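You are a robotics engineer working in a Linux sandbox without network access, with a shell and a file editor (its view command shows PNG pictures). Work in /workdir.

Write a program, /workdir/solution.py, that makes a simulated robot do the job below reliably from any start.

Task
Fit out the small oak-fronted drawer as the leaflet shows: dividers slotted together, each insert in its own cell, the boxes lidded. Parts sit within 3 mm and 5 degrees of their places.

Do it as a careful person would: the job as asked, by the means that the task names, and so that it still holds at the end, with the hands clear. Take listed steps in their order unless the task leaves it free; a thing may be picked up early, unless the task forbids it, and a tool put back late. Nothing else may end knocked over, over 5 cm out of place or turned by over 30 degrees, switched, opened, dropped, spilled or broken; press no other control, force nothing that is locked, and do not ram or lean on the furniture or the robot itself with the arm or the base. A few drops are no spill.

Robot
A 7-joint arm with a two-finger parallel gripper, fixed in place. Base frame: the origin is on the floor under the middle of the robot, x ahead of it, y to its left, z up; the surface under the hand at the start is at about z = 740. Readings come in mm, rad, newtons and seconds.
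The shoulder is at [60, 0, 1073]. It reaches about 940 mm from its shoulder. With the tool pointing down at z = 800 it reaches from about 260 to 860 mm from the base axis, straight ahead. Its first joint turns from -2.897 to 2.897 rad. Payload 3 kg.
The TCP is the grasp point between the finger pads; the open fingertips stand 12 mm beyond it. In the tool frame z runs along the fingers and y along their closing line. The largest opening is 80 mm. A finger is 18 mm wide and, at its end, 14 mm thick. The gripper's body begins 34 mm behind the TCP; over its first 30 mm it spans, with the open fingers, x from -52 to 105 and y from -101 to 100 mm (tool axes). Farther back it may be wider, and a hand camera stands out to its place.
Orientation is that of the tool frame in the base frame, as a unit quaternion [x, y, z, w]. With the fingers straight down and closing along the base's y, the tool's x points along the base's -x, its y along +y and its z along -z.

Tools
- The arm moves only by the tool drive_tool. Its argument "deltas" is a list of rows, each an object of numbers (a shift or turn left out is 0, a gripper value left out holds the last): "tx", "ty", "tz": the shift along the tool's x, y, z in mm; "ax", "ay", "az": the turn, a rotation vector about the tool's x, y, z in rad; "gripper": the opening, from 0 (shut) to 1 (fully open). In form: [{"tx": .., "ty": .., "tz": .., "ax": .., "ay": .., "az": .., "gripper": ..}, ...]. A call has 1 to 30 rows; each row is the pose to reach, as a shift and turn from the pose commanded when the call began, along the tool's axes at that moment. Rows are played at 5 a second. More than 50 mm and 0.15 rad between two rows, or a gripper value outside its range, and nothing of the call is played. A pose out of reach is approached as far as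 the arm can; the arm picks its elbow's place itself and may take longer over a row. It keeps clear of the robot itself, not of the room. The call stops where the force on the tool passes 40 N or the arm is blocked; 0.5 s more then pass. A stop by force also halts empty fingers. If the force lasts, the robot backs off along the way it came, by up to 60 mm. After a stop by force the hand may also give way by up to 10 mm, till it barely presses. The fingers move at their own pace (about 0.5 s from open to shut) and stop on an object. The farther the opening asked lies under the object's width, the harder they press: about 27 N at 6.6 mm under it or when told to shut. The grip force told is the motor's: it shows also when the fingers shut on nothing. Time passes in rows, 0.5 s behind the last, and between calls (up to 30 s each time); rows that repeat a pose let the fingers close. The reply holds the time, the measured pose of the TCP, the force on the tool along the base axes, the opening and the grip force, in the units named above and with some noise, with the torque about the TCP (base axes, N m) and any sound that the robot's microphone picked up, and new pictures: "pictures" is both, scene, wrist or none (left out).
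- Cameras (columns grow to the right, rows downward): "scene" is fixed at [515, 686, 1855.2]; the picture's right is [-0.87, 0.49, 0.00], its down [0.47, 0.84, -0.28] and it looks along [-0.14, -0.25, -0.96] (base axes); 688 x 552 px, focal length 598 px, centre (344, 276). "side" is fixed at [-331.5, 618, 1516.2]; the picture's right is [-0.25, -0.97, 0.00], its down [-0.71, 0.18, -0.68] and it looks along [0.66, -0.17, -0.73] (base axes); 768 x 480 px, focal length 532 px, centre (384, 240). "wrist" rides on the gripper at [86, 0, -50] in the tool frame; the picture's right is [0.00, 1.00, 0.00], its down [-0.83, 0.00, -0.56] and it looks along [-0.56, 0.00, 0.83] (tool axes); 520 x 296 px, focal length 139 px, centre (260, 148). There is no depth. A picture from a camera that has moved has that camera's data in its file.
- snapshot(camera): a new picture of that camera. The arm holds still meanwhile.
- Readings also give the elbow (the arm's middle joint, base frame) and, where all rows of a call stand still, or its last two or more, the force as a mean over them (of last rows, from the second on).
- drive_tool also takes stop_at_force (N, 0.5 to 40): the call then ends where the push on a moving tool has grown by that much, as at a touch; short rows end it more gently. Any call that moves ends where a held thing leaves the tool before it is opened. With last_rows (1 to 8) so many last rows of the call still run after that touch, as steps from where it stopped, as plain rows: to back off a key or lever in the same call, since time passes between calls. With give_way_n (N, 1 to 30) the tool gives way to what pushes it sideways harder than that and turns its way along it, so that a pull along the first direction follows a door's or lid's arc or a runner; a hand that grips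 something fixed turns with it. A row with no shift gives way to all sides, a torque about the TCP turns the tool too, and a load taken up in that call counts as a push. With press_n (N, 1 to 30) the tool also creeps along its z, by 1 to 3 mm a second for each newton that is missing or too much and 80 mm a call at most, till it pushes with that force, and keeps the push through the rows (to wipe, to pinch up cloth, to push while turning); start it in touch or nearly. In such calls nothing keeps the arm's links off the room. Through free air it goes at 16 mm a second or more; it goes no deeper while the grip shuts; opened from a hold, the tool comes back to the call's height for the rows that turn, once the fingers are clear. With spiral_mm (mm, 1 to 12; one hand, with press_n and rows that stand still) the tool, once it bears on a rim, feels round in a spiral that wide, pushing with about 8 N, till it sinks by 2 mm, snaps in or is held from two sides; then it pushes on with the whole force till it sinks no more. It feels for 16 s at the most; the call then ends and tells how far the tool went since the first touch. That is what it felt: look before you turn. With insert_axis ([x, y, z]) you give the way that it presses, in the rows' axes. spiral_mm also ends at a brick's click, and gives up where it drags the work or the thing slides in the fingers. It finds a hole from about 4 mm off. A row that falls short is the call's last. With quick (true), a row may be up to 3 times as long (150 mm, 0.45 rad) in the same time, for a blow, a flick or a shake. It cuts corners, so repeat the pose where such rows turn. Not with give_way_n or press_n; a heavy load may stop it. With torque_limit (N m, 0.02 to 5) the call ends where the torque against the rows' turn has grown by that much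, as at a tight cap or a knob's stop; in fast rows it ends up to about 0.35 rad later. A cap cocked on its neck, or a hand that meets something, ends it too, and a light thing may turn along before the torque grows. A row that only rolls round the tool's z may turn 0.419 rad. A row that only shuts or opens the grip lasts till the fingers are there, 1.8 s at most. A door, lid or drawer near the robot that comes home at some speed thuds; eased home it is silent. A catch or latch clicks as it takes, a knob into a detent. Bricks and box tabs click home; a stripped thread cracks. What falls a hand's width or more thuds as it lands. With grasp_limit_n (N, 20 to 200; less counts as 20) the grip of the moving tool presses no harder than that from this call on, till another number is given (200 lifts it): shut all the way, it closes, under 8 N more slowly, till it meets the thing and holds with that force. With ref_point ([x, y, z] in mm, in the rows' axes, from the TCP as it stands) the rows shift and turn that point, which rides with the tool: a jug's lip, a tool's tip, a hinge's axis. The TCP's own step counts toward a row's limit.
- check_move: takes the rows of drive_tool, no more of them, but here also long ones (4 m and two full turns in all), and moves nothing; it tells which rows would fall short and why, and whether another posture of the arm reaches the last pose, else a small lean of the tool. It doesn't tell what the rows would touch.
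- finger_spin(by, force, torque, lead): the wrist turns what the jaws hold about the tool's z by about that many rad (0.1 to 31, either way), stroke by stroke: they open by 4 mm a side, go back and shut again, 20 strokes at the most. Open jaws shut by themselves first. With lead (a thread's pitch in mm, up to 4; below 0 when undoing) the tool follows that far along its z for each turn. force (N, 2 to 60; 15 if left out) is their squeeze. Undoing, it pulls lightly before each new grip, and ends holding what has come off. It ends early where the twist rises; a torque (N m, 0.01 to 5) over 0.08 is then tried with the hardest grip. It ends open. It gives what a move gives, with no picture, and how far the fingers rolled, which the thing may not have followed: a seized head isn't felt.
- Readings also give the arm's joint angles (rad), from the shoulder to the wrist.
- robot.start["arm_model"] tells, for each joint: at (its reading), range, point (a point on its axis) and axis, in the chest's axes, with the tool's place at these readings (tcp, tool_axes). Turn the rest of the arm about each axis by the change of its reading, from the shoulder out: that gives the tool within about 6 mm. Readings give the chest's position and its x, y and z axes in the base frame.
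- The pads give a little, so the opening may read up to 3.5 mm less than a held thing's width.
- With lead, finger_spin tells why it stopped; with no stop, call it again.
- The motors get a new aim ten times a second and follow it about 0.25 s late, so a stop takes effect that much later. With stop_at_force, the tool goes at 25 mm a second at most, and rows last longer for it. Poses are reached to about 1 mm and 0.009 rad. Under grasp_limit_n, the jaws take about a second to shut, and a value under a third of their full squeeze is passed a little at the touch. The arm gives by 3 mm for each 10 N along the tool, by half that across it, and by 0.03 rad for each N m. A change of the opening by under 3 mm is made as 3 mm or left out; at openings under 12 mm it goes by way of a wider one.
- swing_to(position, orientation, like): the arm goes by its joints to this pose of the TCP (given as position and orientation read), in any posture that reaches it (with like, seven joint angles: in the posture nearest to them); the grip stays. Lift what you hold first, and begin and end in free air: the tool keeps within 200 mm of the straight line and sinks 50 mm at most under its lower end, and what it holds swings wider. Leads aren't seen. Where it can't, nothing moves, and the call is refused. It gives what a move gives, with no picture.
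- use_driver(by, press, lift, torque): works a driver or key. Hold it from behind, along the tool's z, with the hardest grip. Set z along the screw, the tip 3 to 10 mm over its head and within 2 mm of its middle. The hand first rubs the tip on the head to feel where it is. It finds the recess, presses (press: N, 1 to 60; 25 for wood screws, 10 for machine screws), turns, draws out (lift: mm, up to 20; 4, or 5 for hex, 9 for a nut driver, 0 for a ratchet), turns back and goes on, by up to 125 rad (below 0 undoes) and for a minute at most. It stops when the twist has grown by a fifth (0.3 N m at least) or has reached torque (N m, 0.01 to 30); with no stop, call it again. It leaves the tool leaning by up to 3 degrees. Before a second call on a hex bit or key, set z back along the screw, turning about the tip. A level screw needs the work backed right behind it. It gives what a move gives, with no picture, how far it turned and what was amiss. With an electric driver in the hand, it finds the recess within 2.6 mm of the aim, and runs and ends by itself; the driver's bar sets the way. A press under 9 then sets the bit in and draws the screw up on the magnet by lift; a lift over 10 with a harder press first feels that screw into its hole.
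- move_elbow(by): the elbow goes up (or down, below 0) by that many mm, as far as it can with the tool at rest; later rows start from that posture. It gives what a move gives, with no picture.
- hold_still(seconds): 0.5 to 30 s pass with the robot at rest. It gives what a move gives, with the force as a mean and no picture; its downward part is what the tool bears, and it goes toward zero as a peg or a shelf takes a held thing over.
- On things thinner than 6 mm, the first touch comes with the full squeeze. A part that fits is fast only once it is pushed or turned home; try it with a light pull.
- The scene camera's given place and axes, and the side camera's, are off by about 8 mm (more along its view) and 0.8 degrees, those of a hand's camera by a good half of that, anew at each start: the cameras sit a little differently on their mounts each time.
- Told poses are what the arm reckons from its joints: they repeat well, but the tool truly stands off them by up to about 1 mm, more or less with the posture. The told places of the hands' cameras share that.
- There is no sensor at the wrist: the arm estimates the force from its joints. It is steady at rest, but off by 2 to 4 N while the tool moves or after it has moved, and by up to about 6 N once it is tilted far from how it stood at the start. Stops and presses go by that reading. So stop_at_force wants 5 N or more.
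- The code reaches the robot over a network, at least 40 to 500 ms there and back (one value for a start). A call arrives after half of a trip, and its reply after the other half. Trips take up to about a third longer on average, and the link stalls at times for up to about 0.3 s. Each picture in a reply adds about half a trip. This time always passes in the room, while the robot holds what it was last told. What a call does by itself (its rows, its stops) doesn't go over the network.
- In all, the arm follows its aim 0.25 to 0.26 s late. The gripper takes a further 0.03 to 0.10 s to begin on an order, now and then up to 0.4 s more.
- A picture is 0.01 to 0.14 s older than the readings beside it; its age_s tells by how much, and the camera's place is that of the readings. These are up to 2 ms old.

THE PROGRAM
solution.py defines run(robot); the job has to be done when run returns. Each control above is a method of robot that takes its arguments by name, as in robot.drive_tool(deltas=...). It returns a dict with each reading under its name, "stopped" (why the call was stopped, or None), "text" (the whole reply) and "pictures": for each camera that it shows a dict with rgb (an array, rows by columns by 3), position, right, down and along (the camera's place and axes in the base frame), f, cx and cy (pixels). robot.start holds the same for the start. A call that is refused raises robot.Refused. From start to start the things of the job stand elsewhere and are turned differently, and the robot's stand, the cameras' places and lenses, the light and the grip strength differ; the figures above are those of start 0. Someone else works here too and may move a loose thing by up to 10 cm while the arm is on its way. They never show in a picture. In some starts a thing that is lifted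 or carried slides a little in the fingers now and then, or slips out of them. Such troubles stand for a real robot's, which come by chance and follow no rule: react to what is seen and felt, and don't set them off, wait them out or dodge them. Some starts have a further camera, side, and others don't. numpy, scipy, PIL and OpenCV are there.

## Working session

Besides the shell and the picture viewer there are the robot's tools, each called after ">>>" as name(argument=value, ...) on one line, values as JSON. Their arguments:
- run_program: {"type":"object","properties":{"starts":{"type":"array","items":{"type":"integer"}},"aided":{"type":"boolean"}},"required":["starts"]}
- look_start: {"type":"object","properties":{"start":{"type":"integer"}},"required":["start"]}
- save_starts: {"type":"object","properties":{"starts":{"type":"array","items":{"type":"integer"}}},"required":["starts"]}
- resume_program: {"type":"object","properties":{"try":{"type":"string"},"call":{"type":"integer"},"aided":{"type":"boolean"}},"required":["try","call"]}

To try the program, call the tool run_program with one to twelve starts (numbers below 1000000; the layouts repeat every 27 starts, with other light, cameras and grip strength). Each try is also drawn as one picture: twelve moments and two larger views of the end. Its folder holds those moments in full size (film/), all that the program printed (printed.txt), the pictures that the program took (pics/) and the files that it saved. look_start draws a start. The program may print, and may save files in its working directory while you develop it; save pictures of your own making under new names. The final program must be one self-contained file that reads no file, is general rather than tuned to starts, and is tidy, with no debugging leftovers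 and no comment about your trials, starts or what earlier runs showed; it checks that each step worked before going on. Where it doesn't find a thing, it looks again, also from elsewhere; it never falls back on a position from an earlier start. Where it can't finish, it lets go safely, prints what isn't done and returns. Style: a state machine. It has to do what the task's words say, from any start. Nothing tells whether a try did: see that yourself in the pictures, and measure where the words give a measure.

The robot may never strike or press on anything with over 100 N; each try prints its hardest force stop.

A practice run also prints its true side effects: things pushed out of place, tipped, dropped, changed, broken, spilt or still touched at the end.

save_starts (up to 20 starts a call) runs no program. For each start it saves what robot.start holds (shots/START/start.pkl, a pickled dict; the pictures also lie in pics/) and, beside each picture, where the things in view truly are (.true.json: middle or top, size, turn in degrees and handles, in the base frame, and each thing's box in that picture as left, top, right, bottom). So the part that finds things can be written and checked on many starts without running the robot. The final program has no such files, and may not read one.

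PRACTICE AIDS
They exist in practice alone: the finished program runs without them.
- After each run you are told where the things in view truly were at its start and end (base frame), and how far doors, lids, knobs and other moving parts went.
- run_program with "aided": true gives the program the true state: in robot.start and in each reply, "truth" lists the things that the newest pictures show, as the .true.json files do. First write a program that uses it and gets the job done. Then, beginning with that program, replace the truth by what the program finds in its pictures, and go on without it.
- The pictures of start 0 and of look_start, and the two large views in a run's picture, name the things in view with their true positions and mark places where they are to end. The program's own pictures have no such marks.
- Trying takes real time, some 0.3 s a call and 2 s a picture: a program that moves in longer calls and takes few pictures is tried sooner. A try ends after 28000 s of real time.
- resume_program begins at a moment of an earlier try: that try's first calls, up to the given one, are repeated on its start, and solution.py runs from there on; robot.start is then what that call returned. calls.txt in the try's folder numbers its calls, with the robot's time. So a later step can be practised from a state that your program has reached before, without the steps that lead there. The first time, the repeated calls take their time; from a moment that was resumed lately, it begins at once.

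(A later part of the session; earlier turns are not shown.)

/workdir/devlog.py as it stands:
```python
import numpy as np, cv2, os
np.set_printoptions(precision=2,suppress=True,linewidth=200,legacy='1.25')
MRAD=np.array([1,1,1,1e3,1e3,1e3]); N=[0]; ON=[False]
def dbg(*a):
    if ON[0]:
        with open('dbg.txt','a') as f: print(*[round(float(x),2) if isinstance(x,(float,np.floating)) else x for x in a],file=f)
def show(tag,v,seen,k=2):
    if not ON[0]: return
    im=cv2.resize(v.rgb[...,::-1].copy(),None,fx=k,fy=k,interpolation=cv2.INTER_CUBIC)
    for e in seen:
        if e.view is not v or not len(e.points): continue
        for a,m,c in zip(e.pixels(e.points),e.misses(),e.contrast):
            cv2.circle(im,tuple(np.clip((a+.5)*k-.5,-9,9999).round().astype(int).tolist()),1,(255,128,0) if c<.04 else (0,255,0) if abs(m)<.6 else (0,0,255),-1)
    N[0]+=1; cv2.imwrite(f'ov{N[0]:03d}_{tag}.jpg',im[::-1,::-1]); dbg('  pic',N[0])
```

```bash
cd /workdir && wc -l src/*.py && cat build.sh && cat src/10_geometry.py src/20_shapes.py
```

```text
   86 src/10_geometry.py
  221 src/20_shapes.py
  176 src/30_vision.py
  170 src/40_find.py
  102 src/50_arm.py
  179 src/60_plan.py
  558 src/70_job.py
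 1492 total
#!/bin/sh
cd /workdir; cat src/[0-9]*.py > core.py; python3 -c "import core"
import copy
import itertools
from typing import NamedTuple

import cv2
import numpy as np
from numpy.linalg import inv as inverse
from scipy.spatial.transform import Rotation

TABLE = 740.0
from devlog import dbg, show, MRAD  #DEV


# ----------------------------------------------------------------- geometry

def frame(position=(0, 0, 0), rotation=None):
    pose = np.eye(4)
    pose[:3, 3] = position
    if rotation is not None:
        pose[:3, :3] = rotation
    return pose


def shift(x=0.0, y=0.0, z=0.0):
    return frame((x, y, z))


def turn(axis, degrees):
    return frame(rotation=Rotation.from_euler(axis, degrees, degrees=True).as_matrix())


def flat(x, y, z, yaw):
    return shift(x, y, z) @ turn("z", yaw)


def place(pose, points):
    return np.asarray(points, float) @ pose[:3, :3].T + pose[:3, 3]


def from_step(step):
    """Pose of a shift (mm) and a rotation vector (rad)."""
    return frame(step[:3], Rotation.from_rotvec(step[3:]).as_matrix())


def to_step(pose):
    return np.r_[pose[:3, 3], Rotation.from_matrix(pose[:3, :3]).as_rotvec()]


def heading(vector):
    return float(np.degrees(np.arctan2(vector[1], vector[0])))


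def lean(pose):
    """Angle between a pose's z axis and the vertical, in degrees."""
    return float(np.degrees(np.arccos(np.clip(pose[2, 2], -1, 1))))


def gap_to(a, b):
    return float(np.linalg.norm(a[:3, 3] - b[:3, 3]))


def corners(boxes):
    """The corners of boxes (rows x0, x1, y0, y1, z0, z1)."""
    return np.array([point for box in boxes for point in itertools.product(*box.reshape(3, 2))])


def grown(boxes, margin):
    return boxes + np.multiply.outer(margin, (-1, 1) * 3)


def box_distance(points, boxes):
    """Signed distance of each point to the nearest box."""
    out = np.maximum(boxes[:, 0::2] - points[:, None], points[:, None] - boxes[:, 1::2])
    return (np.linalg.norm(np.maximum(out, 0), axis=2) + np.minimum(out.max(2), 0)).min(1)


def hidden(eye, points, boxes):
    """Which points are hidden from the eye by any of the boxes."""
    ray = eye - points
    ray = np.where(np.abs(ray) < 1e-9, 1e-9, ray)[:, None]
    a = (boxes[:, 0::2] + 0.15 - points[:, None]) / ray
    b = (boxes[:, 1::2] - 0.15 - points[:, None]) / ray
    enter, leave = np.minimum(a, b).max(2), np.maximum(a, b).min(2)
    return ((leave > np.maximum(enter, 0)) & (enter < 1)).any(1)


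# ------------------------------------------------------------------- shapes

WALL_TOP, FLOOR, PITCH = 66.0, 8.0, 66.0
HALF_WIDTH, HALF_DEPTH, WALL, GROOVE = 129.0, 96.0, 11.7, 3.65
DIVIDER_HEIGHT = 40.0


class Shape:
    """A rigid thing, its origin in the middle of its foot: edges and colours to see, boxes to avoid.

    Its outline is searched for at the given level, and repeats after a turn by `period` degrees.
    """

    def __init__(self, kind, level, period, spacing=3.0):
        self.kind, self.level, self.period, self.spacing = kind, level, period, spacing
        self.spots = {}  # colour: points
        self.edges = np.zeros((0, 10))  # point, tangent, direction of the brighter side, length
        self.boxes = np.zeros((0, 6))
        self.hull = np.zeros((0, 3))  # points on the surface

    def line(self, a, b, bright=(0, 0, 0), least=2):
        a, b = np.array(a, float), np.array(b, float)
        length = np.linalg.norm(b - a)
        tangent, trim = (b - a) / length, min(2.0, length / 5)
        points = np.linspace(a + trim * tangent, b - trim * tangent, max(least, int(length / self.spacing)))
        rest = np.tile(np.r_[tangent, bright, length / len(points)], (len(points), 1))
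        self.edges = np.vstack([self.edges, np.c_[points, rest]])

    def circle(self, centre, radius, bright=0, spacing=None):
        spacing = spacing or self.spacing
        angle = np.linspace(0, 2 * np.pi, int(2 * np.pi * radius / spacing), endpoint=False)
        out = np.c_[np.cos(angle), np.sin(angle), 0 * angle]
        along = np.c_[-out[:, 1], out[:, 0], out[:, 2]]
        self.edges = np.vstack([self.edges, np.c_[centre + radius * out, along, bright * out, 0 * angle + spacing]])

    def square(self, half, z, bright=0):
        for s in (-1, 1):
            self.line((-half, s * half, z), (half, s * half, z), (0, s * bright, 0))
            self.line((s * half, -half, z), (s * half, half, z), (s * bright, 0, 0))

    def cuboid(self, half, low, high):
        self.square(half, low)
        self.square(half, high)
        for x, y in itertools.product((-half, half), repeat=2):
            self.line((x, y, low), (x, y, high))
        self.solid((-half, half), (-half, half), (low, high))

    def paint(self, colour, xs, ys, zs):
        points = np.array(list(itertools.product(xs, ys, zs)), float)
        self.spots[colour] = np.vstack([self.spots.get(colour, points[:0]), points])

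    def solid(self, xs, ys, zs):
        box = np.r_[sorted(xs), sorted(ys), sorted(zs)]
        self.boxes = np.vstack([self.boxes, box])
        ticks = [np.linspace(a, b, 2 + int((b - a) / 10)) for a, b in box.reshape(3, 2)]
        grid = np.stack(np.meshgrid(*ticks), -1).reshape(-1, 3)
        self.hull = np.vstack([self.hull, grid[box_distance(grid, box[None]) > -0.01]])

    def upper(self):
        """The shape with only the edges of its outline's level and above."""
        shape = copy.copy(self)
        shape.edges = self.edges[self.edges[:, 2] > self.level - 0.1]
        return shape


def drawer_shape():
    """x runs to the right and y to the back, as seen from the oak front."""
    shape = Shape("drawer", WALL_TOP, 360, spacing=6.0)
    a, b, top = HALF_WIDTH, HALF_DEPTH, WALL_TOP
    for axes, reach, span, grooves in (([0, 1, 2], b, a, (-PITCH, 0, PITCH)),
                                       ([1, 0, 2], a, b, (-PITCH / 2, PITCH / 2))):
        def at(*point, axes=axes):
            return [point[k] for k in axes]

        cuts = np.r_[-span, np.add.outer(grooves, (-GROOVE, GROOVE)).ravel(), span].reshape(-1, 2)
        for s in (-1, 1):
            face = s * reach
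            for start, end in cuts:
                shape.line(at(start, face, top), at(end, face, top), at(0, s, 0))
                shape.line(at(start, face, FLOOR), at(end, face, FLOOR))
                shape.solid(*at((start, end), (face, face + 4 * s), (0, top)))
            for groove in grooves:
                shape.line(at(groove - GROOVE, face + 4 * s, top), at(groove + GROOVE, face + 4 * s, top), at(0, s, 0))
                for k in (-1, 1):
                    lip = at(groove + GROOVE * k, face, top)
                    shape.line(at(groove + GROOVE * k, face, FLOOR + 5), lip, at(k, 0, 0))
                    shape.line(at(groove + GROOVE * k, face + 4 * s, top), lip, at(k, 0, 0))
            outer = face + WALL * s
            shape.line(at(-span - WALL, outer, top), at(span + WALL, outer, top))
            shape.solid(*at((-span - WALL, span + WALL), (face + 4 * s, outer), (0, top)))
    back, front, half, high = -108.0, -126.0, 157.0, 95.0
    for y in (back, front):
        shape.line((-half, y, high), (half, y, high))
    for x in (-half, half):
        shape.line((x, back, high), (x, front, high))
        for y in (back, front):
            shape.line((x, y, 10), (x, y, high))
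    shape.solid((-half, half), (front, back), (0, high))
    return shape


def divider_shape(kind, length, notches, notched_above):
    """A thin board along x, with chamfered corners and notches through half its height."""
    shape = Shape(kind, DIVIDER_HEIGHT, 180, spacing=4.0)
    half, top, chamfer = length / 2, DIVIDER_HEIGHT, 3.0
    tip = half - 1  # where its eased ends are seen
    notched, plain, root = (top, 0, 19.5) if notched_above else (0, top, 20.5)
    cuts = np.add.outer(notches, (-GROOVE, GROOVE)).ravel()
    outline = [(chamfer - tip, notched)]
    for start, end in cuts.reshape(-1, 2):
        outline += [(start, notched), (start, root), (end, root), (end, notched)]
    rise = np.sign(plain - notched) * chamfer
    end = [(tip - chamfer, notched), (tip, notched + rise), (tip, plain - rise), (tip - chamfer, plain)]
    outline += end + [(-x, z) for x, z in end[::-1]]
    for (x0, z0), (x1, z1) in zip(outline, outline[1:]):
        shape.line((x0, -3, z0), (x0, 3, z0), least=8)
        for y in (-3, 3):
            shape.line((x0, y, z0), (x1, y, z1))
    for start, end in np.r_[chamfer - half, cuts, half - chamfer].reshape(-1, 2):
        shape.solid((start, end), (-3, 3), (notched, root))
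    shape.solid((chamfer - half, half - chamfer), (-3, 3), (plain, root))
    for s in (-1, 1):
        shape.solid((s * (half - 2 * chamfer), s * half), (-3, 3), (chamfer, top - chamfer))
    shape.paint("pine", np.linspace(8 - half, half - 8, 8), [0], [top])
    return shape


def box_shape():
    shape = Shape("box", 56.0, 90)
    shape.cuboid(29, 0, 56)
    shape.square(25.5, 56, bright=1)
    shape.hull = shape.hull[np.abs(shape.hull[:, :2]).max(1) > 25]
    shape.paint("hollow", (-18, 0, 18), (-18, 0, 18), [56])
    shape.paint("walnut", (-29, 29), (-18, 0, 18), (15, 45))
    shape.paint("walnut", (-18, 0, 18), (-29, 29), (15, 45))
    return shape


def lid_shape():
    shape = Shape("lid", 11.6, 90)
    shape.cuboid(29, 6, 11.6)
    shape.solid((-24.5, 24.5), (-24.5, 24.5), (0, 6))
    shape.solid((-7, 7), (-7, 7), (12, 27.5))
    shape.circle((0, 0, 27.5), 7.5, spacing=1.5)
    shape.paint("walnut", (-22, -12, 12, 22), (-22, -12, 12, 22), [11.6])
    shape.paint("brass", (-3, 3), (-3, 3), [28])
    return shape


def block_shape():
    shape = Shape("block", 30.0, 90)
    shape.cuboid(29, 0, 30)
    for x, y in itertools.product((-16, 16), repeat=2):
        shape.circle((x, y, 30), 10.5, bright=1)
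    shape.solid((-7, 7), (-7, 7), (30, 68))
    shape.paint("cherry", (-24, -12, 12, 24), (-24, -12, 12, 24), [30])
    return shape


def stand_shape():
    shape = Shape("stand", 13.5, 90)
    shape.cuboid(29, 0, 13.5)
    shape.solid((-9, 9), (-9, 9), (13.5, 72))
    shape.paint("black", (-23, -13, 13, 23), (-23, -13, 13, 23), [13.5])
    shape.paint("brass", (-3, 3), (-3, 3), [72])
    return shape


def cup_shape():
    shape = Shape("cup", 86.0, 0, spacing=2.0)
    shape.circle((0, 0, 86), 27.8, bright=1)
    for angle in np.radians((15, 35, 55, 75)):
        x, y = 29 * np.cos(angle), 29 * np.sin(angle)
        shape.solid((-x, x), (-y, y), (0, 86))
    shape.paint("steel", (-15, 0, 15), (-15, 0, 15), [86])
    return shape


def leaflet_shape():
    """A board that leans back from its lower edge, on a plate."""
    shape = Shape("leaflet", 4.0, 360, spacing=6.0)
    half, length, board = 209.0, 300.0, shift(z=4) @ turn("x", -30)
    rim = place(board, [(-half, 0, length), (-half, 0, 0), (half, 0, 0), (half, 0, length)])
    for a, b, inward in zip(rim, rim[1:], ((1, 0, 0), (0, 0.5, 0.87), (-1, 0, 0))):
        shape.line(a, b, inward)
    for x, z in itertools.product(np.linspace(8 - half, half - 8, 9), (8, 100, 200)):
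        shape.paint("paper", *place(board, (x, 0, z))[:, None])
    for low in np.arange(0, length, 30):
        (_, _, z0), (_, y, z1) = place(board, [(0, 0, low), (0, 0, low + 30)])
        shape.solid((-half, half), (y, rim[0, 1] + 4), (z0, z1))
    grid = itertools.product(np.linspace(-half, half, 36), [0], np.linspace(0, length, 31))
    shape.hull = place(board, list(grid))
    return shape


def hand_boxes(gap):
    """The gripper, its camera and the wrist in the tool frame, for an opening."""
    half = gap / 2
    fingers = [[-w, w, *sorted((s * (half + near), s * (half + far))), low, high]
               for s in (-1, 1)
               for w, near, far, low, high in ((9, 0, 14, -8, 12), (10, 2, 21, -22, -8), (11, 4, 27, -34, -22))]
    return np.array(fingers + [[-19, 19, -102, 102, -50, -34], [-27, 27, -104, 104, -110, -50],
                               [-53, -19, -18, 18, -90, -46], [76, 114, -22, 22, -88, -49],
                               [19, 114, -22, 22, -112, -70], [-55, 55, -95, 55, -290, -110]], float)


DRAWER, LEAFLET = drawer_shape(), leaflet_shape()
SHAPES = {shape.kind: shape for shape in (
    divider_shape("long divider", 265.0, (-PITCH, 0, PITCH), True),
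    divider_shape("short divider", 199.0, (-PITCH / 2, PITCH / 2), False),
    box_shape(), lid_shape(), block_shape(), stand_shape(), cup_shape())}


class Body:
    """A shape and where it is believed to be."""

    def __init__(self, shape, pose):
        self.shape, self.pose = shape, pose
        self.kind, self.score = shape.kind, 0.0
```

```bash
cd /workdir && cat src/30_vision.py
```

```text
# ------------------------------------------------------------------- vision

def spread(across, up, tip, yaw):
    """Standard deviations of a pose: shifts in mm, turns in degrees."""
    return np.r_[across, across, up, np.radians([tip, tip, yaw])]


ON_TABLE = spread(20, 0, 0, 20)
MOUNT_SLACK = spread(4, 7, 0.6, 0.6)  # of a camera as told
CAMERA_SLACK = spread(0.7, 0.7, 0.15, 0.15)  # of the wrist camera once its mount is known


class View:
    """One picture, with the pose of its camera and, for the wrist camera, of the hand."""

    def __init__(self, picture, mount=None):
        self.rgb = picture["rgb"]
        self.image = cv2.GaussianBlur((self.rgb.astype(np.float32) / 255) ** 2.2, (0, 0), 0.6)
        self.logs = np.log(cv2.GaussianBlur(self.rgb.astype(np.float32), (0, 0), 0.5) + 8)
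        self.table_colour = None
        axes = Rotation.from_matrix(np.c_[picture["right"], picture["down"], picture["along"]])
        self.told = frame(picture["position"], axes.as_matrix())
        self.pose, self.slack = (self.told, MOUNT_SLACK) if mount is None else (self.told @ mount, CAMERA_SLACK)
        self.focal = picture["f"]
        self.centre = np.array([picture["cx"], picture["cy"]]) - 0.5
        self.hand_in_camera = np.eye(4)
        self.riders = []  # what moves with the hand and blocks the view: poses in the tool frame, and boxes

    @property
    def hand(self):
        return self.pose @ self.hand_in_camera

    def from_hand(self):
        """The same view in the tool frame."""
        view = copy.copy(self)
        view.pose = inverse(self.hand_in_camera)
        return view

    def project(self, points):
        """Pixels and depths of points of the base frame."""
        local = place(inverse(self.pose), points)
        depth = np.maximum(local[..., 2], 1e-3)
        return self.centre + self.focal * local[..., :2] / depth[..., None], depth

    def sees(self, points, bodies=()):
        pixels, depth = self.project(points)
        size = np.array(self.rgb.shape[1::-1])
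        seen = (depth > 25) & (pixels > 4).all(1) & (pixels < size - 5).all(1)
        screens = [(body.pose, body.shape.boxes) for body in bodies]
        screens += [(self.hand @ pose, boxes) for pose, boxes in self.riders]
        for pose, boxes in screens:
            back = inverse(pose)
            seen[seen] = ~hidden(place(back, self.pose[:3, 3]), place(back, points[seen]), boxes)
        return seen

    def sample(self, pixels, image=None):
        pixels = np.clip(pixels, -9, 9999).astype(np.float32)
        return cv2.remap(self.image if image is None else image, pixels[..., 0], pixels[..., 1],
                         cv2.INTER_LINEAR if image is not None else cv2.INTER_CUBIC,
                         borderMode=cv2.BORDER_REPLICATE)


def strength(contrast):
    """How far a step in colour counts as an edge, from 0 to 1."""
    return np.clip((contrast - 0.015) / 0.07, 0, 1) ** 2


class Edges:
    """The edges of a body that a view should show, and where the picture has them."""

    def __init__(self, view, body, scene):
        self.view, self.body = view, body
        edges = body.shape.edges
        edges = edges[view.sees(place(body.pose, edges[:, :3]), [body] + [b for b in scene if b is not body])]
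        pixels, along = self.pixels(edges[:, :3]), self.pixels(edges[:, :3] + edges[:, 3:6])
        length = np.linalg.norm(along - pixels, axis=1)
        keep = length > 0.12
        edges, pixels, along = edges[keep], pixels[keep], ((along - pixels) / (length[:, None] + 1e-9))[keep]
        self.points, self.along = edges[:, :3], along
        self.normal = np.c_[-along[:, 1], along[:, 0]]
        self.polarity = np.sign(((self.pixels(edges[:, :3] + edges[:, 6:9]) - pixels) * self.normal).sum(1))
        self.density = np.minimum(length[keep] * edges[:, 9] / 3, 1)
        self.found, self.contrast = pixels, np.zeros(len(pixels))

    def pixels(self, points):
        return self.view.project(place(self.body.pose, points))[0]

    def profiles(self, reach):
        """Offsets across the edges, and at each the size of the step in colour, its peaks, and their contrast."""
        offsets = np.arange(-reach - 1, reach + 1.01, 0.25)
        across = self.pixels(self.points)[:, None] + offsets[:, None] * self.normal[:, None]
        colour = sum(self.view.sample(across + k * self.along[:, None]) for k in (-1, 0, 1)) / 3
        slope = colour[:, 4:] - colour[:, :-4]
        size = np.sqrt((slope ** 2).mean(2)) * (slope.sum(2) * self.polarity[:, None] >= 0)
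        peak = size[:, 1:-1] * ((size[:, 1:-1] >= size[:, 2:]) & (size[:, 1:-1] >= size[:, :-2]))
        return offsets[3:-3], size, peak, peak / (colour[:, 3:-3].mean(2) + 0.03) / 2.5

    def measure(self, reach):
        """Finds the nearest strong step in colour across each edge, within reach pixels."""
        if not len(self.points):
            return self
        offsets, size, peak, contrast = self.profiles(reach)
        rows, best = np.arange(len(peak)), (peak * np.exp(-0.5 * (offsets / (0.6 * reach)) ** 2)).argmax(1)
        before, here, after = (size[rows, best + k] for k in range(3))
        bend = np.minimum(before - 2 * here + after, -1e-6)
        offset = offsets[best] + 0.25 * np.clip(0.5 * (before - after) / bend, -1, 1)
        self.found, self.contrast = self.pixels(self.points) + offset[:, None] * self.normal, contrast[rows, best]
        return self

    def votes(self, pose, steps, reach=24):
        """For each step of the body along the axes of pose, how many of its edges would then lie on one."""
        if not len(self.points):
            return np.zeros(len(steps))
        offsets, _, _, contrast = self.profiles(reach)
        nearness = 1 / (1 + (np.subtract.outer(offsets, offsets) / 0.9) ** 2) ** 2
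        worth = (strength(contrast)[:, :, None] * nearness).max(1)
        index = np.clip((self.slopes(pose) @ steps.T - offsets[0]) * 4 + 0.5, 0, len(offsets) - 1).astype(int)
        return np.take_along_axis(worth, index, 1).sum(0)

    def misses(self):
        return ((self.found - self.pixels(self.points)) * self.normal).sum(1)

    def weights(self, scale):
        return self.density * strength(self.contrast) / (1 + (self.misses() / scale) ** 2) ** 2

    def slopes(self, pose):
        """How far the edges move in the picture for a small step of the body along the axes of pose."""
        world = place(self.body.pose, self.points)
        local = place(inverse(self.view.pose), world)
        pull = np.c_[self.normal, -(self.normal * local[:, :2]).sum(1) / local[:, 2]]
        pull = self.view.focal / local[:, 2:] * pull @ self.view.pose[:3, :3].T @ pose[:3, :3]
        return np.c_[pull, np.cross(place(inverse(pose), world), pull)]


class Freedom:
    """Lets bodies or cameras step in a fit, along their own axes or a pivot's, with a prior spread."""

    def __init__(self, things, sigma, pivot=None):
        self.things, self.sigma = things, np.asarray(sigma, float)
        self.pivot = np.eye(4) if pivot is None else pivot
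        self.step = np.zeros(6)

    def slopes(self, edges):
        if edges.body in self.things:
            return edges.slopes(edges.body.pose @ self.pivot) * self.sigma
        if edges.view in self.things:
            return -edges.slopes(edges.view.pose @ self.pivot) * self.sigma
        return np.zeros((len(edges.points), 6))

    def advance(self, step):
        self.step += step
        for thing in self.things:
            thing.pose = thing.pose @ self.pivot @ from_step(step * self.sigma) @ inverse(self.pivot)


def fit(views, bodies, freedoms, scene=(), reaches=(4, 2.5, 1.5, 1.5)):
    """Moves what is free until the bodies' edges lie on those in the pictures. Returns the edges."""
    scene = list(dict.fromkeys([*bodies, *scene]))
    for reach in reaches:
        seen = [Edges(view, body, scene).measure(reach) for view in views for body in bodies]
        for scale in (0.8 * reach, 0.55 * reach, 0.4 * reach):
            slopes = np.vstack([np.hstack([free.slopes(edges) for free in freedoms]) for edges in seen])
            weights = np.concatenate([edges.weights(scale) for edges in seen]) / 0.6 ** 2
            misses = np.concatenate([edges.misses() for edges in seen])
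            steps = np.linalg.solve(slopes.T @ (slopes * weights[:, None]) + np.eye(slopes.shape[1]),
                                    slopes.T @ (weights * misses) - np.concatenate([f.step for f in freedoms]))
            for free, step in zip(freedoms, steps.reshape(-1, 6)):
                free.advance(step)
    return seen


def support(seen):
    """The share of the expected edges that the pictures bear out."""
    return sum(edges.weights(1.2).sum() for edges in seen) / (sum(edges.density.sum() for edges in seen) + 5)
```

```bash
cd /workdir && cat src/70_job.py
```

```text
# ---------------------------------------------------------------------- job

# Rounds of looks for loose parts: x and y in the drawer's frame, distance, and yaw against the bearing.
SURVEYS = (((0, 60, 330, 0), (-300, 0, 260, 0), (270, -70, 330, 0), (300, 200, 330, 0), (480, 20, 330, 0)),
           ((-300, -30, 260, 70), (0, -150, 330, 0), (60, 170, 330, 80), (350, 330, 330, -50)),
           ((450, -80, 330, 80), (280, 60, 330, 100), (-300, 200, 330, 0), (-480, 0, 330, 0)))
# Places round the seat to look at a held part from, in mm toward the camera and sideways.
HOVERS = ((35, 0), (-70, 0), (-40, 0), (0, 45), (0, -45), (20, 0))
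# How a part is set off its computed place, along and across, each time that it has caught on its way in.
NUDGES = ((0, 0), (0, 0), (0, 0.8), (0, -0.8), (0.8, 0), (-0.8, 0), (0.9, 0.9), (-0.9, -0.9), (0.9, -0.9), (-0.9, 0.9))
HOVER = CARRY_HEIGHT - TABLE - WALL_TOP
TRIES = 10


class Stuck(Exception):
    """The job cannot go on."""


class Job:
    """A state machine: each state is a method that returns the next state."""

    def __init__(self, robot):
        self.arm = Arm(robot)
        self.slots = leaflet_steps()
        self.fixed, self.loose = [], []  # the drawer and the leaflet; parts not yet in place
        self.slot = self.part = self.plan = None
        self.held = None  # the part's pose in the tool frame while it is in the fingers
        self.origin = None  # the poses of the part and the hand where it was taken
        self.bias = np.eye(4)  # from the arm's reckoning to what the camera shows at the drawer
        self.restarts = 0
        self.barred = []  # hand poses at which a grasp has failed
        self.catches, self.side = 0, 0  # how often the held part has caught, and at which end last
        self.felt = False  # whether the part was felt to reach its seat

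    def run(self):
        state = self.find_drawer
        while state:
            dbg("STATE", state.__name__, self.arm.reply["t"], "call", len(getattr(self.arm.robot, "log", [0])) - 1)  #DEV
            try:
                state = state()
            except (Stuck, self.arm.robot.Refused) as trouble:
                print("Cannot go on:", trouble)
                state = {self.give_up: self.finish, self.finish: None}.get(state, self.give_up)
        left = [str(slot) for slot in self.slots if not slot.part]
        print("Not done: " + "; ".join(left) if left else "The drawer is fitted out.")

    # ---- what is known

    @property
    def drawer(self):
        return self.fixed[0]

    @property
    def placed(self):
        return [slot.part for slot in self.slots if slot.part]

    @property
    def scene(self):
        return self.fixed + self.placed + self.loose

    def others(self, part):
        return [body for body in self.scene if body is not part]

    def missing(self, kind):
        return sum(slot.kind == kind for slot in self.slots) - sum(body.kind == kind for body in self.scene)

    def holding(self):
        width = self.plan.grip.width
        return max(width - 4, 1.2) < self.arm.gap < width + 2.5

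    def box_under(self, slot):
        """The slot of the box that a lid's slot lies on. None for other slots."""
        boxes = [other for other in self.slots if other.kind == "box" and slot.kind == "lid"]
        return min(boxes, key=lambda other: gap_to(other.pose, slot.pose), default=None)

    def seat_of(self, slot):
        """Where a slot's part is to stand: on its box, or midway between its cell's sides as they are."""
        seat = self.drawer.pose @ slot.pose
        if slot.kind == "lid":
            box = self.box_under(slot).part
            yaw = (heading(box.pose[:3, 0]) - heading(seat[:3, 0]) + 45) % 90 - 45
            return flat(*box.pose[:2, 3], seat[2, 3], heading(seat[:3, 0]) + yaw)
        for side in self.slots:
            if side.part and "divider" in side.kind and "divider" not in slot.kind:
                across = place(inverse(side.pose), slot.pose[:3, 3])[1]
                if abs(across) < PITCH:
                    there = place(inverse(side.part.pose), seat[:3, 3] + (0, 0, DIVIDER_HEIGHT))[1]
                    seat = shift(*side.part.pose[:3, 1] * (1, 1, 0) * (np.copysign(across, there) - there) / 2) @ seat
        return seat

    def hand_over_seat(self, height, along=0.0, across=0.0):
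        """The hand's pose that has the held part over its seat, its foot at a height over the drawer's walls."""
        seat = self.seat_of(self.slot) @ turn("z", self.plan.twist)
        over = shift(z=TABLE + WALL_TOP + height - seat[2, 3]) @ seat @ shift(along, across)
        return inverse(self.bias) @ over @ inverse(self.held)

    # ---- moving

    def room(self, poses):
        """How far the hand and its load stay from the leaflet and from the arm's limits, up to 20 mm."""
        board = hull_of(self.fixed[1:])
        rooms = [min(clearance(pose, 80, board, 20.0), 20 + 3 * reach_margin(pose)) for pose in poses]
        if self.held is not None and len(board):
            rooms += [box_distance(place(inverse(pose @ self.held), board), self.part.shape.boxes).min()
                      for pose in poses]
        return min(rooms)

    def travel(self, target, **options):
        """Goes up, across and down to a pose, around the leaflet. False if it did not get there."""
        arm, load = self.arm, corners(hand_boxes(80))
        if self.held is not None:
            load = np.vstack([load, place(self.held, corners(self.part.shape.boxes))])

        def raised(pose):
            return shift(z=max(CARRY_HEIGHT - place(pose, load)[:, 2].min(), 0)) @ pose

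        def drawn_in(pose, radius):
            out = (pose[:3, 3] - SHOULDER) * (1, 1, 0)
            return shift(*out * min(radius / np.linalg.norm(out) - 1, 0)) @ pose

        def room(route):
            return self.room([pose for a, b in zip(route, route[1:]) for pose in between(a, b)])

        start, end = raised(arm.pose), raised(target)
        routes = [[start, end]] + [[start, drawn_in(start, r), drawn_in(end, r), end] for r in (700, 600, 500, 400)]
        route = next((route for route in routes if room(route) >= 20), None) or max(routes, key=room)
        if room(route) < 20 or len(route) > 2: dbg("route", len(route), room(route))  #DEV
        return arm.move(*route, target, **options)

    def lower(self, height, force, step=5.0, pushes=4):
        """Goes straight down to a height, unless something bears the hand first. Returns what is left of the way."""
        arm = self.arm
        for _ in range(pushes):
            way = arm.pose[2, 3] - height
            steps = np.linspace(0, -way, 2 + int(abs(way) / step))[1:]
            arrived = arm.play([shift(z=z) @ arm.pose for z in (*steps, -way)], stop_at_force=force)
            if not arrived: dbg("lower", arm.pose[2, 3] - height, arm.force, arm.stopped[:40])  #DEV
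            if arrived or not 2.5 < arm.pose[2, 3] - height < way - 1.5:
                break
        return arm.pose[2, 3] - height

    def settle(self, target):
        """Repeats a pose until the held part's lower corners are truly over where that pose has them."""
        arm, points = self.arm, corners(self.part.shape.boxes)
        points = place(self.held, points[points[:, 2] < 0.1])
        for k in range(12):
            error = np.abs((place(arm.pose, points) - place(target, points)) @ self.drawer.pose[:3, :2]).max()
            if error < 0.35 + 0.04 * k or not arm.move(target):
                break
        dbg("settle", k, error)  #DEV

    def rise(self):
        """Takes the empty hand up out of the way, and opens it."""
        self.held = None
        self.arm.move(shift(z=45) @ self.arm.pose, step=15)
        self.arm.move(shift(z=30) @ self.arm.pose, opening=80, pictures="wrist")

    def let_go(self):
        self.arm.grip(max(self.arm.gap + 9, 14))
        self.rise()

    # ---- looking

    def look_at(self, point, distance, yaws=(0, 40, -40, 90), tilts=(-25, -12, 0, 12, 30)):
        """A wrist view of a point of the base frame, from a clear pose. None if there is no such pose."""
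        points = hull_of(self.scene)
        for hand in look_poses(point, distance, yaws, tilts):
            if clearance(hand, 80, points) >= 25 and self.travel(hand, opening=80, pictures="wrist"):
                return self.arm.view()
        return None

    def follow_drawer(self, view):
        """Keeps up with the drawer and all that is in it, should it have been pushed."""
        drawer, before = self.drawer, self.drawer.pose
        score = refine(drawer, [view], self.others(self.part), spread(3, 0, 0, 1), (6, 4, 2.5, 1.5), loose=False)
        if score < 0.4:
            found = find(DRAWER, [view], [], before[:3, 3], 130, cell=4, count=6, enough=score + 0.1)
            drawer.pose = found[0].pose if found else drawer.pose if score > 0.25 else before
        move, drawer.pose = drawer.pose @ inverse(before), before
        points = place(before, corners(DRAWER.boxes))
        if np.abs(place(move, points) - points).max() > 2:
            dbg("DRAWER MOVED", score, to_step(inverse(before) @ move @ before) * MRAD)  #DEV
            for body in [drawer, *self.placed]:
                body.pose = move @ body.pose

    def sight(self, views, boxes=()):
        """Corrects the poses of views on the drawer, fitting the dividers and the given boxes along."""
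        self.follow_drawer(views[-1])
        reckoned, dividers = views[-1].pose, [body for body in self.placed if "divider" in body.kind]
        freedoms = ([Freedom([view], spread(1.2, 1.2, 0.25, 0.25)) for view in views]
                    + [Freedom([body], (0.3, 0.4, 0.1, 0.008, 0, 0.003)) for body in dividers]
                    + [Freedom([body], spread(0.8, 0, 0, 1.2)) for body in boxes])
        seen = fit(views, [self.drawer, *dividers, *boxes], freedoms, self.others(self.part))
        self.bias = views[-1].pose @ inverse(reckoned)
        dbg("sight", support(seen), *[(f.step * f.sigma * MRAD).round(1) for f in freedoms[:len(views)] + freedoms[len(views) + len(dividers):]])  #DEV
        for view in views[-2:-1]: show("sight", view, seen)  #DEV

    def look_in_hand(self, views):
        """Measures how the part sits in the fingers. Returns how far it has turned about its y axis, in rad."""
        shape, before = self.part.shape, self.held
        self.held = pose_in_hand(shape, before, views, 0.03 if self.plan.grip.yaw_step < shape.period < 180 else 0.005)
        for view in views:
            view.riders = view.riders + [(self.held, grown(shape.boxes, 1.5))]
        return to_step(inverse(before) @ self.held)[4]

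    def sits(self, slot, part, views):
        """Whether views show a part in its seat rather than caught above or beside it. Sets its pose and score."""
        seat, scene = self.seat_of(slot), self.others(part)
        body = Body(part.shape.upper() if slot.kind == "lid" else part.shape, seat)

        def attempt(height, sigma):
            body.pose = shift(z=height) @ seat
            edges = support(fit(views, [body], [Freedom([body], sigma)], scene))
            return (edges + 0.2) * (colour_match(body, views, scene) + 0.2) / 1.44, body.pose

        home = attempt(0, spread(1, 0.4, 0, 1.5))
        other = max((attempt(height, spread(2, 3, 3, 3)) for height in (0, 5, 14, 25, 40)), key=lambda pair: pair[0])
        points = corners(part.shape.boxes)
        off = np.abs(place(other[1], points) - place(seat, points))[:, 2].max()
        seated = other[0] < home[0] + 0.08 or off < 3.5
        part.score, part.pose = home if seated else other
        dbg("sits", slot, len(views), seated, home[0], to_step(inverse(seat) @ home[1])[[0, 1, 2, 5]] * [1, 1, 1, 1e3], other[0], off, (to_step(inverse(seat) @ other[1]) * MRAD).round(1))  #DEV
        show("sits", views[-1], [Edges(views[-1], part, scene).measure(1.5)])  #DEV
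        return seated

    def gather(self, views, enough):
        """Adds the missing parts that views show well enough to the loose ones."""
        middle = place(self.drawer.pose, (50, 50, 0))
        for kind, shape in SHAPES.items():
            if self.missing(kind):
                foot, cell = (TABLE + 6, 2.5) if "divider" in kind else (TABLE, 3.0)
                self.loose += find(shape, views, self.scene, middle, 600, self.missing(kind), foot, cell, enough=enough)

    # ---- states

    def find_drawer(self):
        """Finds the drawer in any picture, then makes sure of it from above."""
        arm = self.arm
        for bearing in (None, 0, 60, -60, 110):
            if bearing is not None:
                self.travel(hand_pose(place(turn("z", bearing), (450, 0, TABLE + 320)), bearing), pictures="both")
            found = [body for camera in list(arm.reply["pictures"])
                     for body in find(DRAWER, [arm.view(camera)], [], (300, 0), 900, cell=6, count=6, enough=0.3)]
            if found:
                centre = max(found, key=lambda body: body.score).pose[:3, 3]
                view = self.look_at(centre, 400)
                self.fixed = find(DRAWER, [view], [], centre, 120, cell=4, count=6, enough=0.4) if view else []
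            if self.fixed:
                return self.find_leaflet
        raise Stuck("the drawer was not found")

    def find_leaflet(self):
        """Finds the leaflet's board, which the hand has to keep clear of."""
        behind, views = place(self.drawer.pose, (0, 200, 0)), [self.arm.view()]
        for yaw in (0, 50, -50, None):
            self.fixed[1:] = find(LEAFLET, views, self.fixed[:1], behind, 220, cell=5)
            if self.fixed[1:] or yaw is None:
                break
            views += filter(None, [self.look_at(behind, 450, [yaw])])
        dbg("fixed", len(views), [(b.kind, round(b.score, 2), to_step(b.pose)[[0, 1, 5]]) for b in self.fixed])  #DEV
        return self.calibrate

    def calibrate(self):
        """Finds how the wrist camera sits on its mount, from views of the drawer from all round."""
        arm = self.arm
        views = [self.look_at(place(self.drawer.pose, (x, 0, 35)), 190, (yaw, yaw + 20, yaw - 20), (-12, 0, 12))
                 for x, yaw in ((60, -70), (-90, 10), (90, 10), (-60, 90), (0, 165))]
        views = [view for view in views if view]
        if len(views) < 3:
            raise Stuck("the drawer cannot be seen from enough sides")
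        arm.mount = np.eye(4)
        for reaches, slack in (((12, 8, 6, 4, 3), []), ((4, 2.5, 1.5, 1.5), views)):
            mount = Freedom(views, MOUNT_SLACK)
            seen = fit(views, [self.drawer], [mount, Freedom([self.drawer], ON_TABLE)]
                       + [Freedom([view], CAMERA_SLACK) for view in slack], reaches=reaches)
            arm.mount = arm.mount @ from_step(mount.step * mount.sigma)
        dbg("mount", len(views), to_step(arm.mount) * MRAD, [round(support([e]), 2) for e in seen], to_step(self.drawer.pose) * MRAD)  #DEV
        if min(support([edges]) for edges in seen) > 0.4:
            return self.survey
        self.restarts, self.fixed, arm.mount = self.restarts + 1, [], None
        if self.restarts == 3:
            raise Stuck("the drawer does not look as expected")
        return self.find_drawer

    def survey(self):
        """Finds all parts that are not in place, looking from more places while any is missing."""
        self.loose, views = [], []
        for looks in SURVEYS:
            for x, y, distance, yaw in looks:
                point = place(self.drawer.pose, (x, y, 0))
                views += filter(None, [self.look_at(point, distance, (yaw, yaw + 40, yaw - 40))])
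            if not views:
                continue
            self.follow_drawer(views[0])
            behind = place(self.drawer.pose, (0, 200, 0))
            self.fixed[1:] = find(LEAFLET, views, self.fixed[:1], behind, 220, cell=5) or self.fixed[1:]
            self.gather(views, 0.55)
            self.gather(views, 0.22)
            dbg("survey", len(views), [(b.kind[:2], round(b.score, 2), *b.pose[:2, 3].round()) for b in self.loose])  #DEV
            for body in [body for body in self.loose if body.score <= 0.55]:
                close = list(filter(None, [self.look_at(body.pose[:3, 3], 210)]))
                views += close
                if close and (score := refine(body, close, self.scene)) < 0.35:
                    self.loose.remove(body)
                dbg("doubt", body.kind, body.score, close and score)  #DEV
            if not any(self.missing(kind) for kind in SHAPES):
                break
        return self.choose

    def choose(self):
        """Takes up the leaflet's next step, with the part that is easiest to get."""
        self.slot = next((slot for slot in self.slots if not slot.part), None)
        if not self.slot:
            return self.inspect
        self.slot.tries += 1
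        if self.slot.tries > TRIES:
            raise Stuck(f"the {self.slot} was not found, reached or got in, in {TRIES} tries")
        self.arm.raise_elbow()
        self.plan = plan_step(self.slot.kind, self.seat_of(self.slot), self.loose, self.scene, self.barred)
        if not self.plan:
            return self.survey
        self.part = self.plan.part
        dbg("plan", self.slot, self.part.pose[:3, 3], self.plan[3:], "tilt", 180 - lean(self.plan.take), "WALL" * (self.plan.grip.aside != 0), "margin", reach_margin(self.part.pose @ self.plan.take))  #DEV
        return self.approach

    def approach(self):
        """Goes above the part and looks at it and its neighbours again, as they may have been moved."""
        part = self.part
        if not self.travel(shift(z=75) @ part.pose @ self.plan.take, opening=80, pictures="wrist"):
            self.barred.append(part.pose @ self.plan.take)
            return self.survey
        view, scene, moved = self.arm.view(), self.scene, False
        for body in sorted(self.loose, key=lambda body: gap_to(body.pose, part.pose)):
            before = body.pose
            in_sight = view.sees(place(before, body.shape.edges[:, :3]), scene).mean()
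            if body is not part and (gap_to(before, part.pose) > 220 or in_sight < 0.3):
                continue
            score = refine(body, [view], scene, spread(3, 0, 0, 3), (6, 4, 2.5, 1.5), loose=False)
            if body is part or score < 0.5: dbg("approach", body.kind, body is part, score, in_sight, to_step(inverse(before) @ body.pose) * MRAD)  #DEV
            if score < (0.55 if body is part else 0.3):
                show("moved", view, [Edges(view, body, scene).measure(2)])  #DEV
                found = find(body.shape, [view], self.others(body), before[:3, 3], 130, foot=before[2, 3],
                             enough=max(score + 0.1, 0.4))
                dbg("refind", [(b.score, to_step(inverse(before) @ b.pose)) for b in found])  #DEV
                if found or score < 0.3:
                    body.pose = found[0].pose if found else before
                if body is part and not found and score < 0.3:
                    return self.survey
            moved |= gap_to(before, body.pose) > 6 or np.linalg.norm(to_step(inverse(before) @ body.pose)[3:]) > 0.15
        return self.choose if moved else self.grasp

    def grasp(self):
        """Lowers the open fingers round the part, makes sure that it is there, and takes it."""
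        arm, part, plan = self.arm, self.part, self.plan
        hand = part.pose @ plan.take
        if not arm.move(shift(z=70) @ hand, opening=plan.opening) or self.lower(hand[2, 3], 10, step=10) > 3:
            self.barred.append(hand)
            return self.back_off
        for look in range(4):
            view = arm.view()
            score = refine(part, [view], self.scene, spread(2, 0.7, 0, 2), (6, 4, 2.5, 1.5), loose=False)
            error = to_step(inverse(view.hand) @ part.pose @ plan.take)
            show("grasp", view, [Edges(view, part, self.scene).measure(1.5)])  #DEV
            dbg("grasp", score, error * MRAD)  #DEV
            if score < 0.15 or np.abs(error[:3]).max() > (12 if look < 3 else 3):
                self.barred.append(hand)
                return self.back_off
            if np.abs(error[:3]).max() < 1.5 or look == 3:
                break
            arm.move(arm.pose @ shift(*error[:3]), stop_at_force=10, pictures="wrist")
        # Closing fingers centre the part, and square it unless it is round where they meet it.
        error *= (1, 0, 1, 1, 1, 1) if plan.grip.yaw_step < 90 else (1, 0, 1, 0, 1, 0)
        held = from_step(error) @ turn("x", plan.grip.roll) @ inverse(plan.take)
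        arm.grip(0)
        dbg("gap", arm.gap, arm.force, arm.reply["grip_force"])  #DEV
        if not self.holding():
            self.barred.append(hand)
            arm.grip(max(plan.opening, arm.gap + 9))
            return self.back_off
        self.held, self.origin, self.bias = held, (part.pose, arm.pose), np.eye(4)
        self.catches, self.side, self.felt = 0, 0, False
        return self.carry

    def back_off(self):
        """Rises from a grasp that has failed, to look at everything anew."""
        self.rise()
        return self.survey

    def carry(self):
        """Lifts the part and brings it over its place."""
        arm, plan = self.arm, self.plan
        if plan.spot is None:
            target = self.hand_over_seat(HOVER)
        else:
            target = shift(z=40) @ plan.spot @ turn("z", plan.twist) @ inverse(self.held)
        arrived = arm.move(shift(z=24) @ arm.pose, step=8) and self.travel(target, step=30)
        if not self.holding():
            return self.recover
        if not arrived:
            return self.put_back
        return self.measure if plan.spot is None else self.set_aside

    def set_aside(self):
        """Stands the part on the free spot below it."""
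        arm = self.arm
        self.look_in_hand([arm.view()])
        hand = self.plan.spot @ turn("z", self.plan.twist) @ inverse(self.held)
        arm.move(shift(z=35) @ hand)
        left = self.lower(hand[2, 3] - 2, 6)
        if not self.holding():
            return self.recover
        if left > 8:
            return self.put_back
        self.let_go()
        self.part.pose = self.plan.spot @ turn("z", self.plan.twist)
        return self.choose

    def put_back(self):
        """Returns the part to where it was taken, to try another grasp."""
        self.part.pose = self.origin[0]
        self.barred.append(self.origin[1])
        hand = self.part.pose @ inverse(self.held)
        self.travel(shift(z=40) @ hand, step=30)
        if not self.holding():
            return self.recover
        self.lower(hand[2, 3] - 1, 8)
        self.let_go()
        return self.choose

    def recover(self):
        """Goes to look for a part that has slipped out of the fingers."""
        lost_at = (self.arm.pose @ self.held)[:3, 3]
        dbg("SLIP", self.part.kind, lost_at - self.origin[0][:3, 3], lost_at - self.seat_of(self.slot)[:3, 3])  #DEV
        self.part.pose = self.origin[0]
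        self.rise()
        if np.linalg.norm((lost_at - self.seat_of(self.slot)[:3, 3])[:2]) < 30:
            return self.check
        return self.choose if np.linalg.norm((lost_at - self.part.pose[:3, 3])[:2]) < 60 else self.survey

    def measure(self):
        """Looks at the held part against changing backgrounds, and in the same pictures at its seat."""
        arm, hover, views = self.arm, self.hand_over_seat(HOVER), []
        level = turn("z", hand_yaw(hover) + 180)
        hands = [shift(*place(level, (*offset, 0))) @ hover for offset in HOVERS]
        for hand in [hand for hand in hands if self.room([hand]) >= 15][:2] + [hover]:
            arrived = self.travel(hand, step=30, pictures="wrist")
            if not self.holding():
                return self.recover
            views.append(arm.view())
        if not arrived:
            return self.put_back
        self.look_in_hand(views)
        below = self.box_under(self.slot)
        if below:
            below.part.pose = self.seat_of(below)
        self.sight(views, [below.part] if below else [])
        tipped = to_step(self.plan.take @ self.held)[4]
        return self.level if "divider" in self.part.kind and abs(tipped) > 0.05 else self.insert

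    def level(self):
        """Levels a divider in the fingers: rests its low end on the wall beside its groove, and rights the hand."""
        arm, seat = self.arm, self.seat_of(self.slot) @ turn("z", self.plan.twist)
        low_end = np.sign(to_step(self.plan.take @ self.held)[4])
        hand = self.hand_over_seat(0, along=5 * low_end, across=14)
        upright = frame(hand[:3, 3], (seat @ self.plan.take)[:3, :3])
        self.catches += 0.5
        if not arm.move(shift(z=15) @ hand, step=20, stop_at_force=12) or self.catches >= len(NUDGES):
            return self.put_back
        self.lower(hand[2, 3], 6)
        resting = arm.pose @ self.held
        arm.play([hand @ from_step(k * to_step(inverse(hand) @ upright)) for k in np.linspace(0.1, 1, 10)] + [upright],
                 stop_at_force=20)
        dbg("level", arm.pose[2, 3] - hand[2, 3], arm.force, to_step(inverse(hand) @ upright) * MRAD)  #DEV
        self.held = inverse(arm.pose) @ resting
        arm.move(shift(z=20) @ arm.pose, step=10)
        return self.measure

    def insert(self):
        """Lowers the part to its seat by touch. If it catches on the way, it is lifted and measured again."""
        arm, kind = self.arm, self.slot.kind
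        along, across = NUDGES[int(self.catches)]
        top = self.hand_over_seat(7, along + 0.6 * self.side, across)
        seat = self.hand_over_seat(self.slot.pose[2, 3] - WALL_TOP)
        drop = least_drop(self.bias @ seat, self.plan.grip, hull_of(self.others(self.part)))
        drop = self.plan.grip.drop if drop is None else drop
        caught = not arm.move(shift(z=15) @ top, top, step=12, stop_at_force=12)
        if not caught:
            self.settle(top)
            dbg("top", self.catches, self.side, to_step(inverse(top) @ arm.pose) * MRAD)  #DEV
        if not caught and "divider" in kind:
            # One end that hangs on a wall takes little force, but turns the divider in the fingers.
            caught, held = self.lower(top[2, 3] - 24, 6, step=2.5, pushes=1) > 2.5, self.held
            tipped = self.look_in_hand([arm.view()]) if self.holding() else 0.0
            caught |= abs(tipped) > 0.06
            self.side = np.sign(tipped) * (abs(tipped) > 0.03)
            self.held = self.held if caught else held
        if not caught:
            press = 0 if drop else 2
            left = self.lower(seat[2, 3] + drop - press, 6) - press
            caught = left > (1.6 + 0.15 * self.catches if kind == "lid" else 8)
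            dbg("insert", left, "drop", drop, arm.force, arm.gap)  #DEV
        if not self.holding():
            return self.recover
        if not caught:
            self.felt = True
            self.let_go()
            return self.check
        dbg("CAUGHT", kind, self.catches, top[2, 3] - arm.pose[2, 3], self.side)  #DEV
        self.catches += 1
        arm.move(shift(z=20) @ top, step=10)
        return self.measure if self.catches < len(NUDGES) else self.put_back

    def check(self):
        """Makes sure in two pictures that the part sits in its place."""
        part, slot, views = self.part, self.slot, [self.arm.view()]
        part.pose = self.seat_of(slot)
        aside = wrist_turn(self.arm.pose) + np.array((70, -70, 110, -110, 0))
        views += filter(None, [self.look_at(place(part.pose, (0, 0, part.shape.level)), 150, aside, (0, -12, 12))])
        self.sight(views)
        seated = self.sits(slot, part, views)
        if not self.felt and part.score < 0.35:
            return self.survey
        if self.felt and not seated and slot.tries > 3:
            seated, part.pose = True, self.seat_of(slot)
        if seated:
            self.loose.remove(part)
            slot.part = part
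            print(f"Placed the {slot}.")
        return self.choose

    def inspect(self):
        """Looks over the finished drawer, and takes up again what is out of its place."""
        views = [self.look_at(place(self.drawer.pose, (x, 0, 60)), 200, yaws, (0, -12, 12))
                 for x, yaws in ((-50, (-40, 0)), (50, (60, 0)))]
        views = [view for view in views if view]
        if views:
            self.sight(views)
        for slot in self.slots:
            if views and "divider" not in slot.kind and slot.kind != "box" and slot.tries <= 3:
                if not self.sits(slot, slot.part, views):
                    self.loose.append(slot.part)
                    slot.part = None
        return self.choose if self.loose else self.finish

    def give_up(self):
        """Sets down what is in the fingers."""
        if self.held is not None:
            self.put_back()
        return self.finish

    def finish(self):
        """Leaves the hand clear of everything."""
        self.arm.move(shift(z=max(TABLE + 230 - self.arm.pose[2, 3], 0)) @ self.arm.pose)
        return None


def run(robot):
    Job(robot).run()
```

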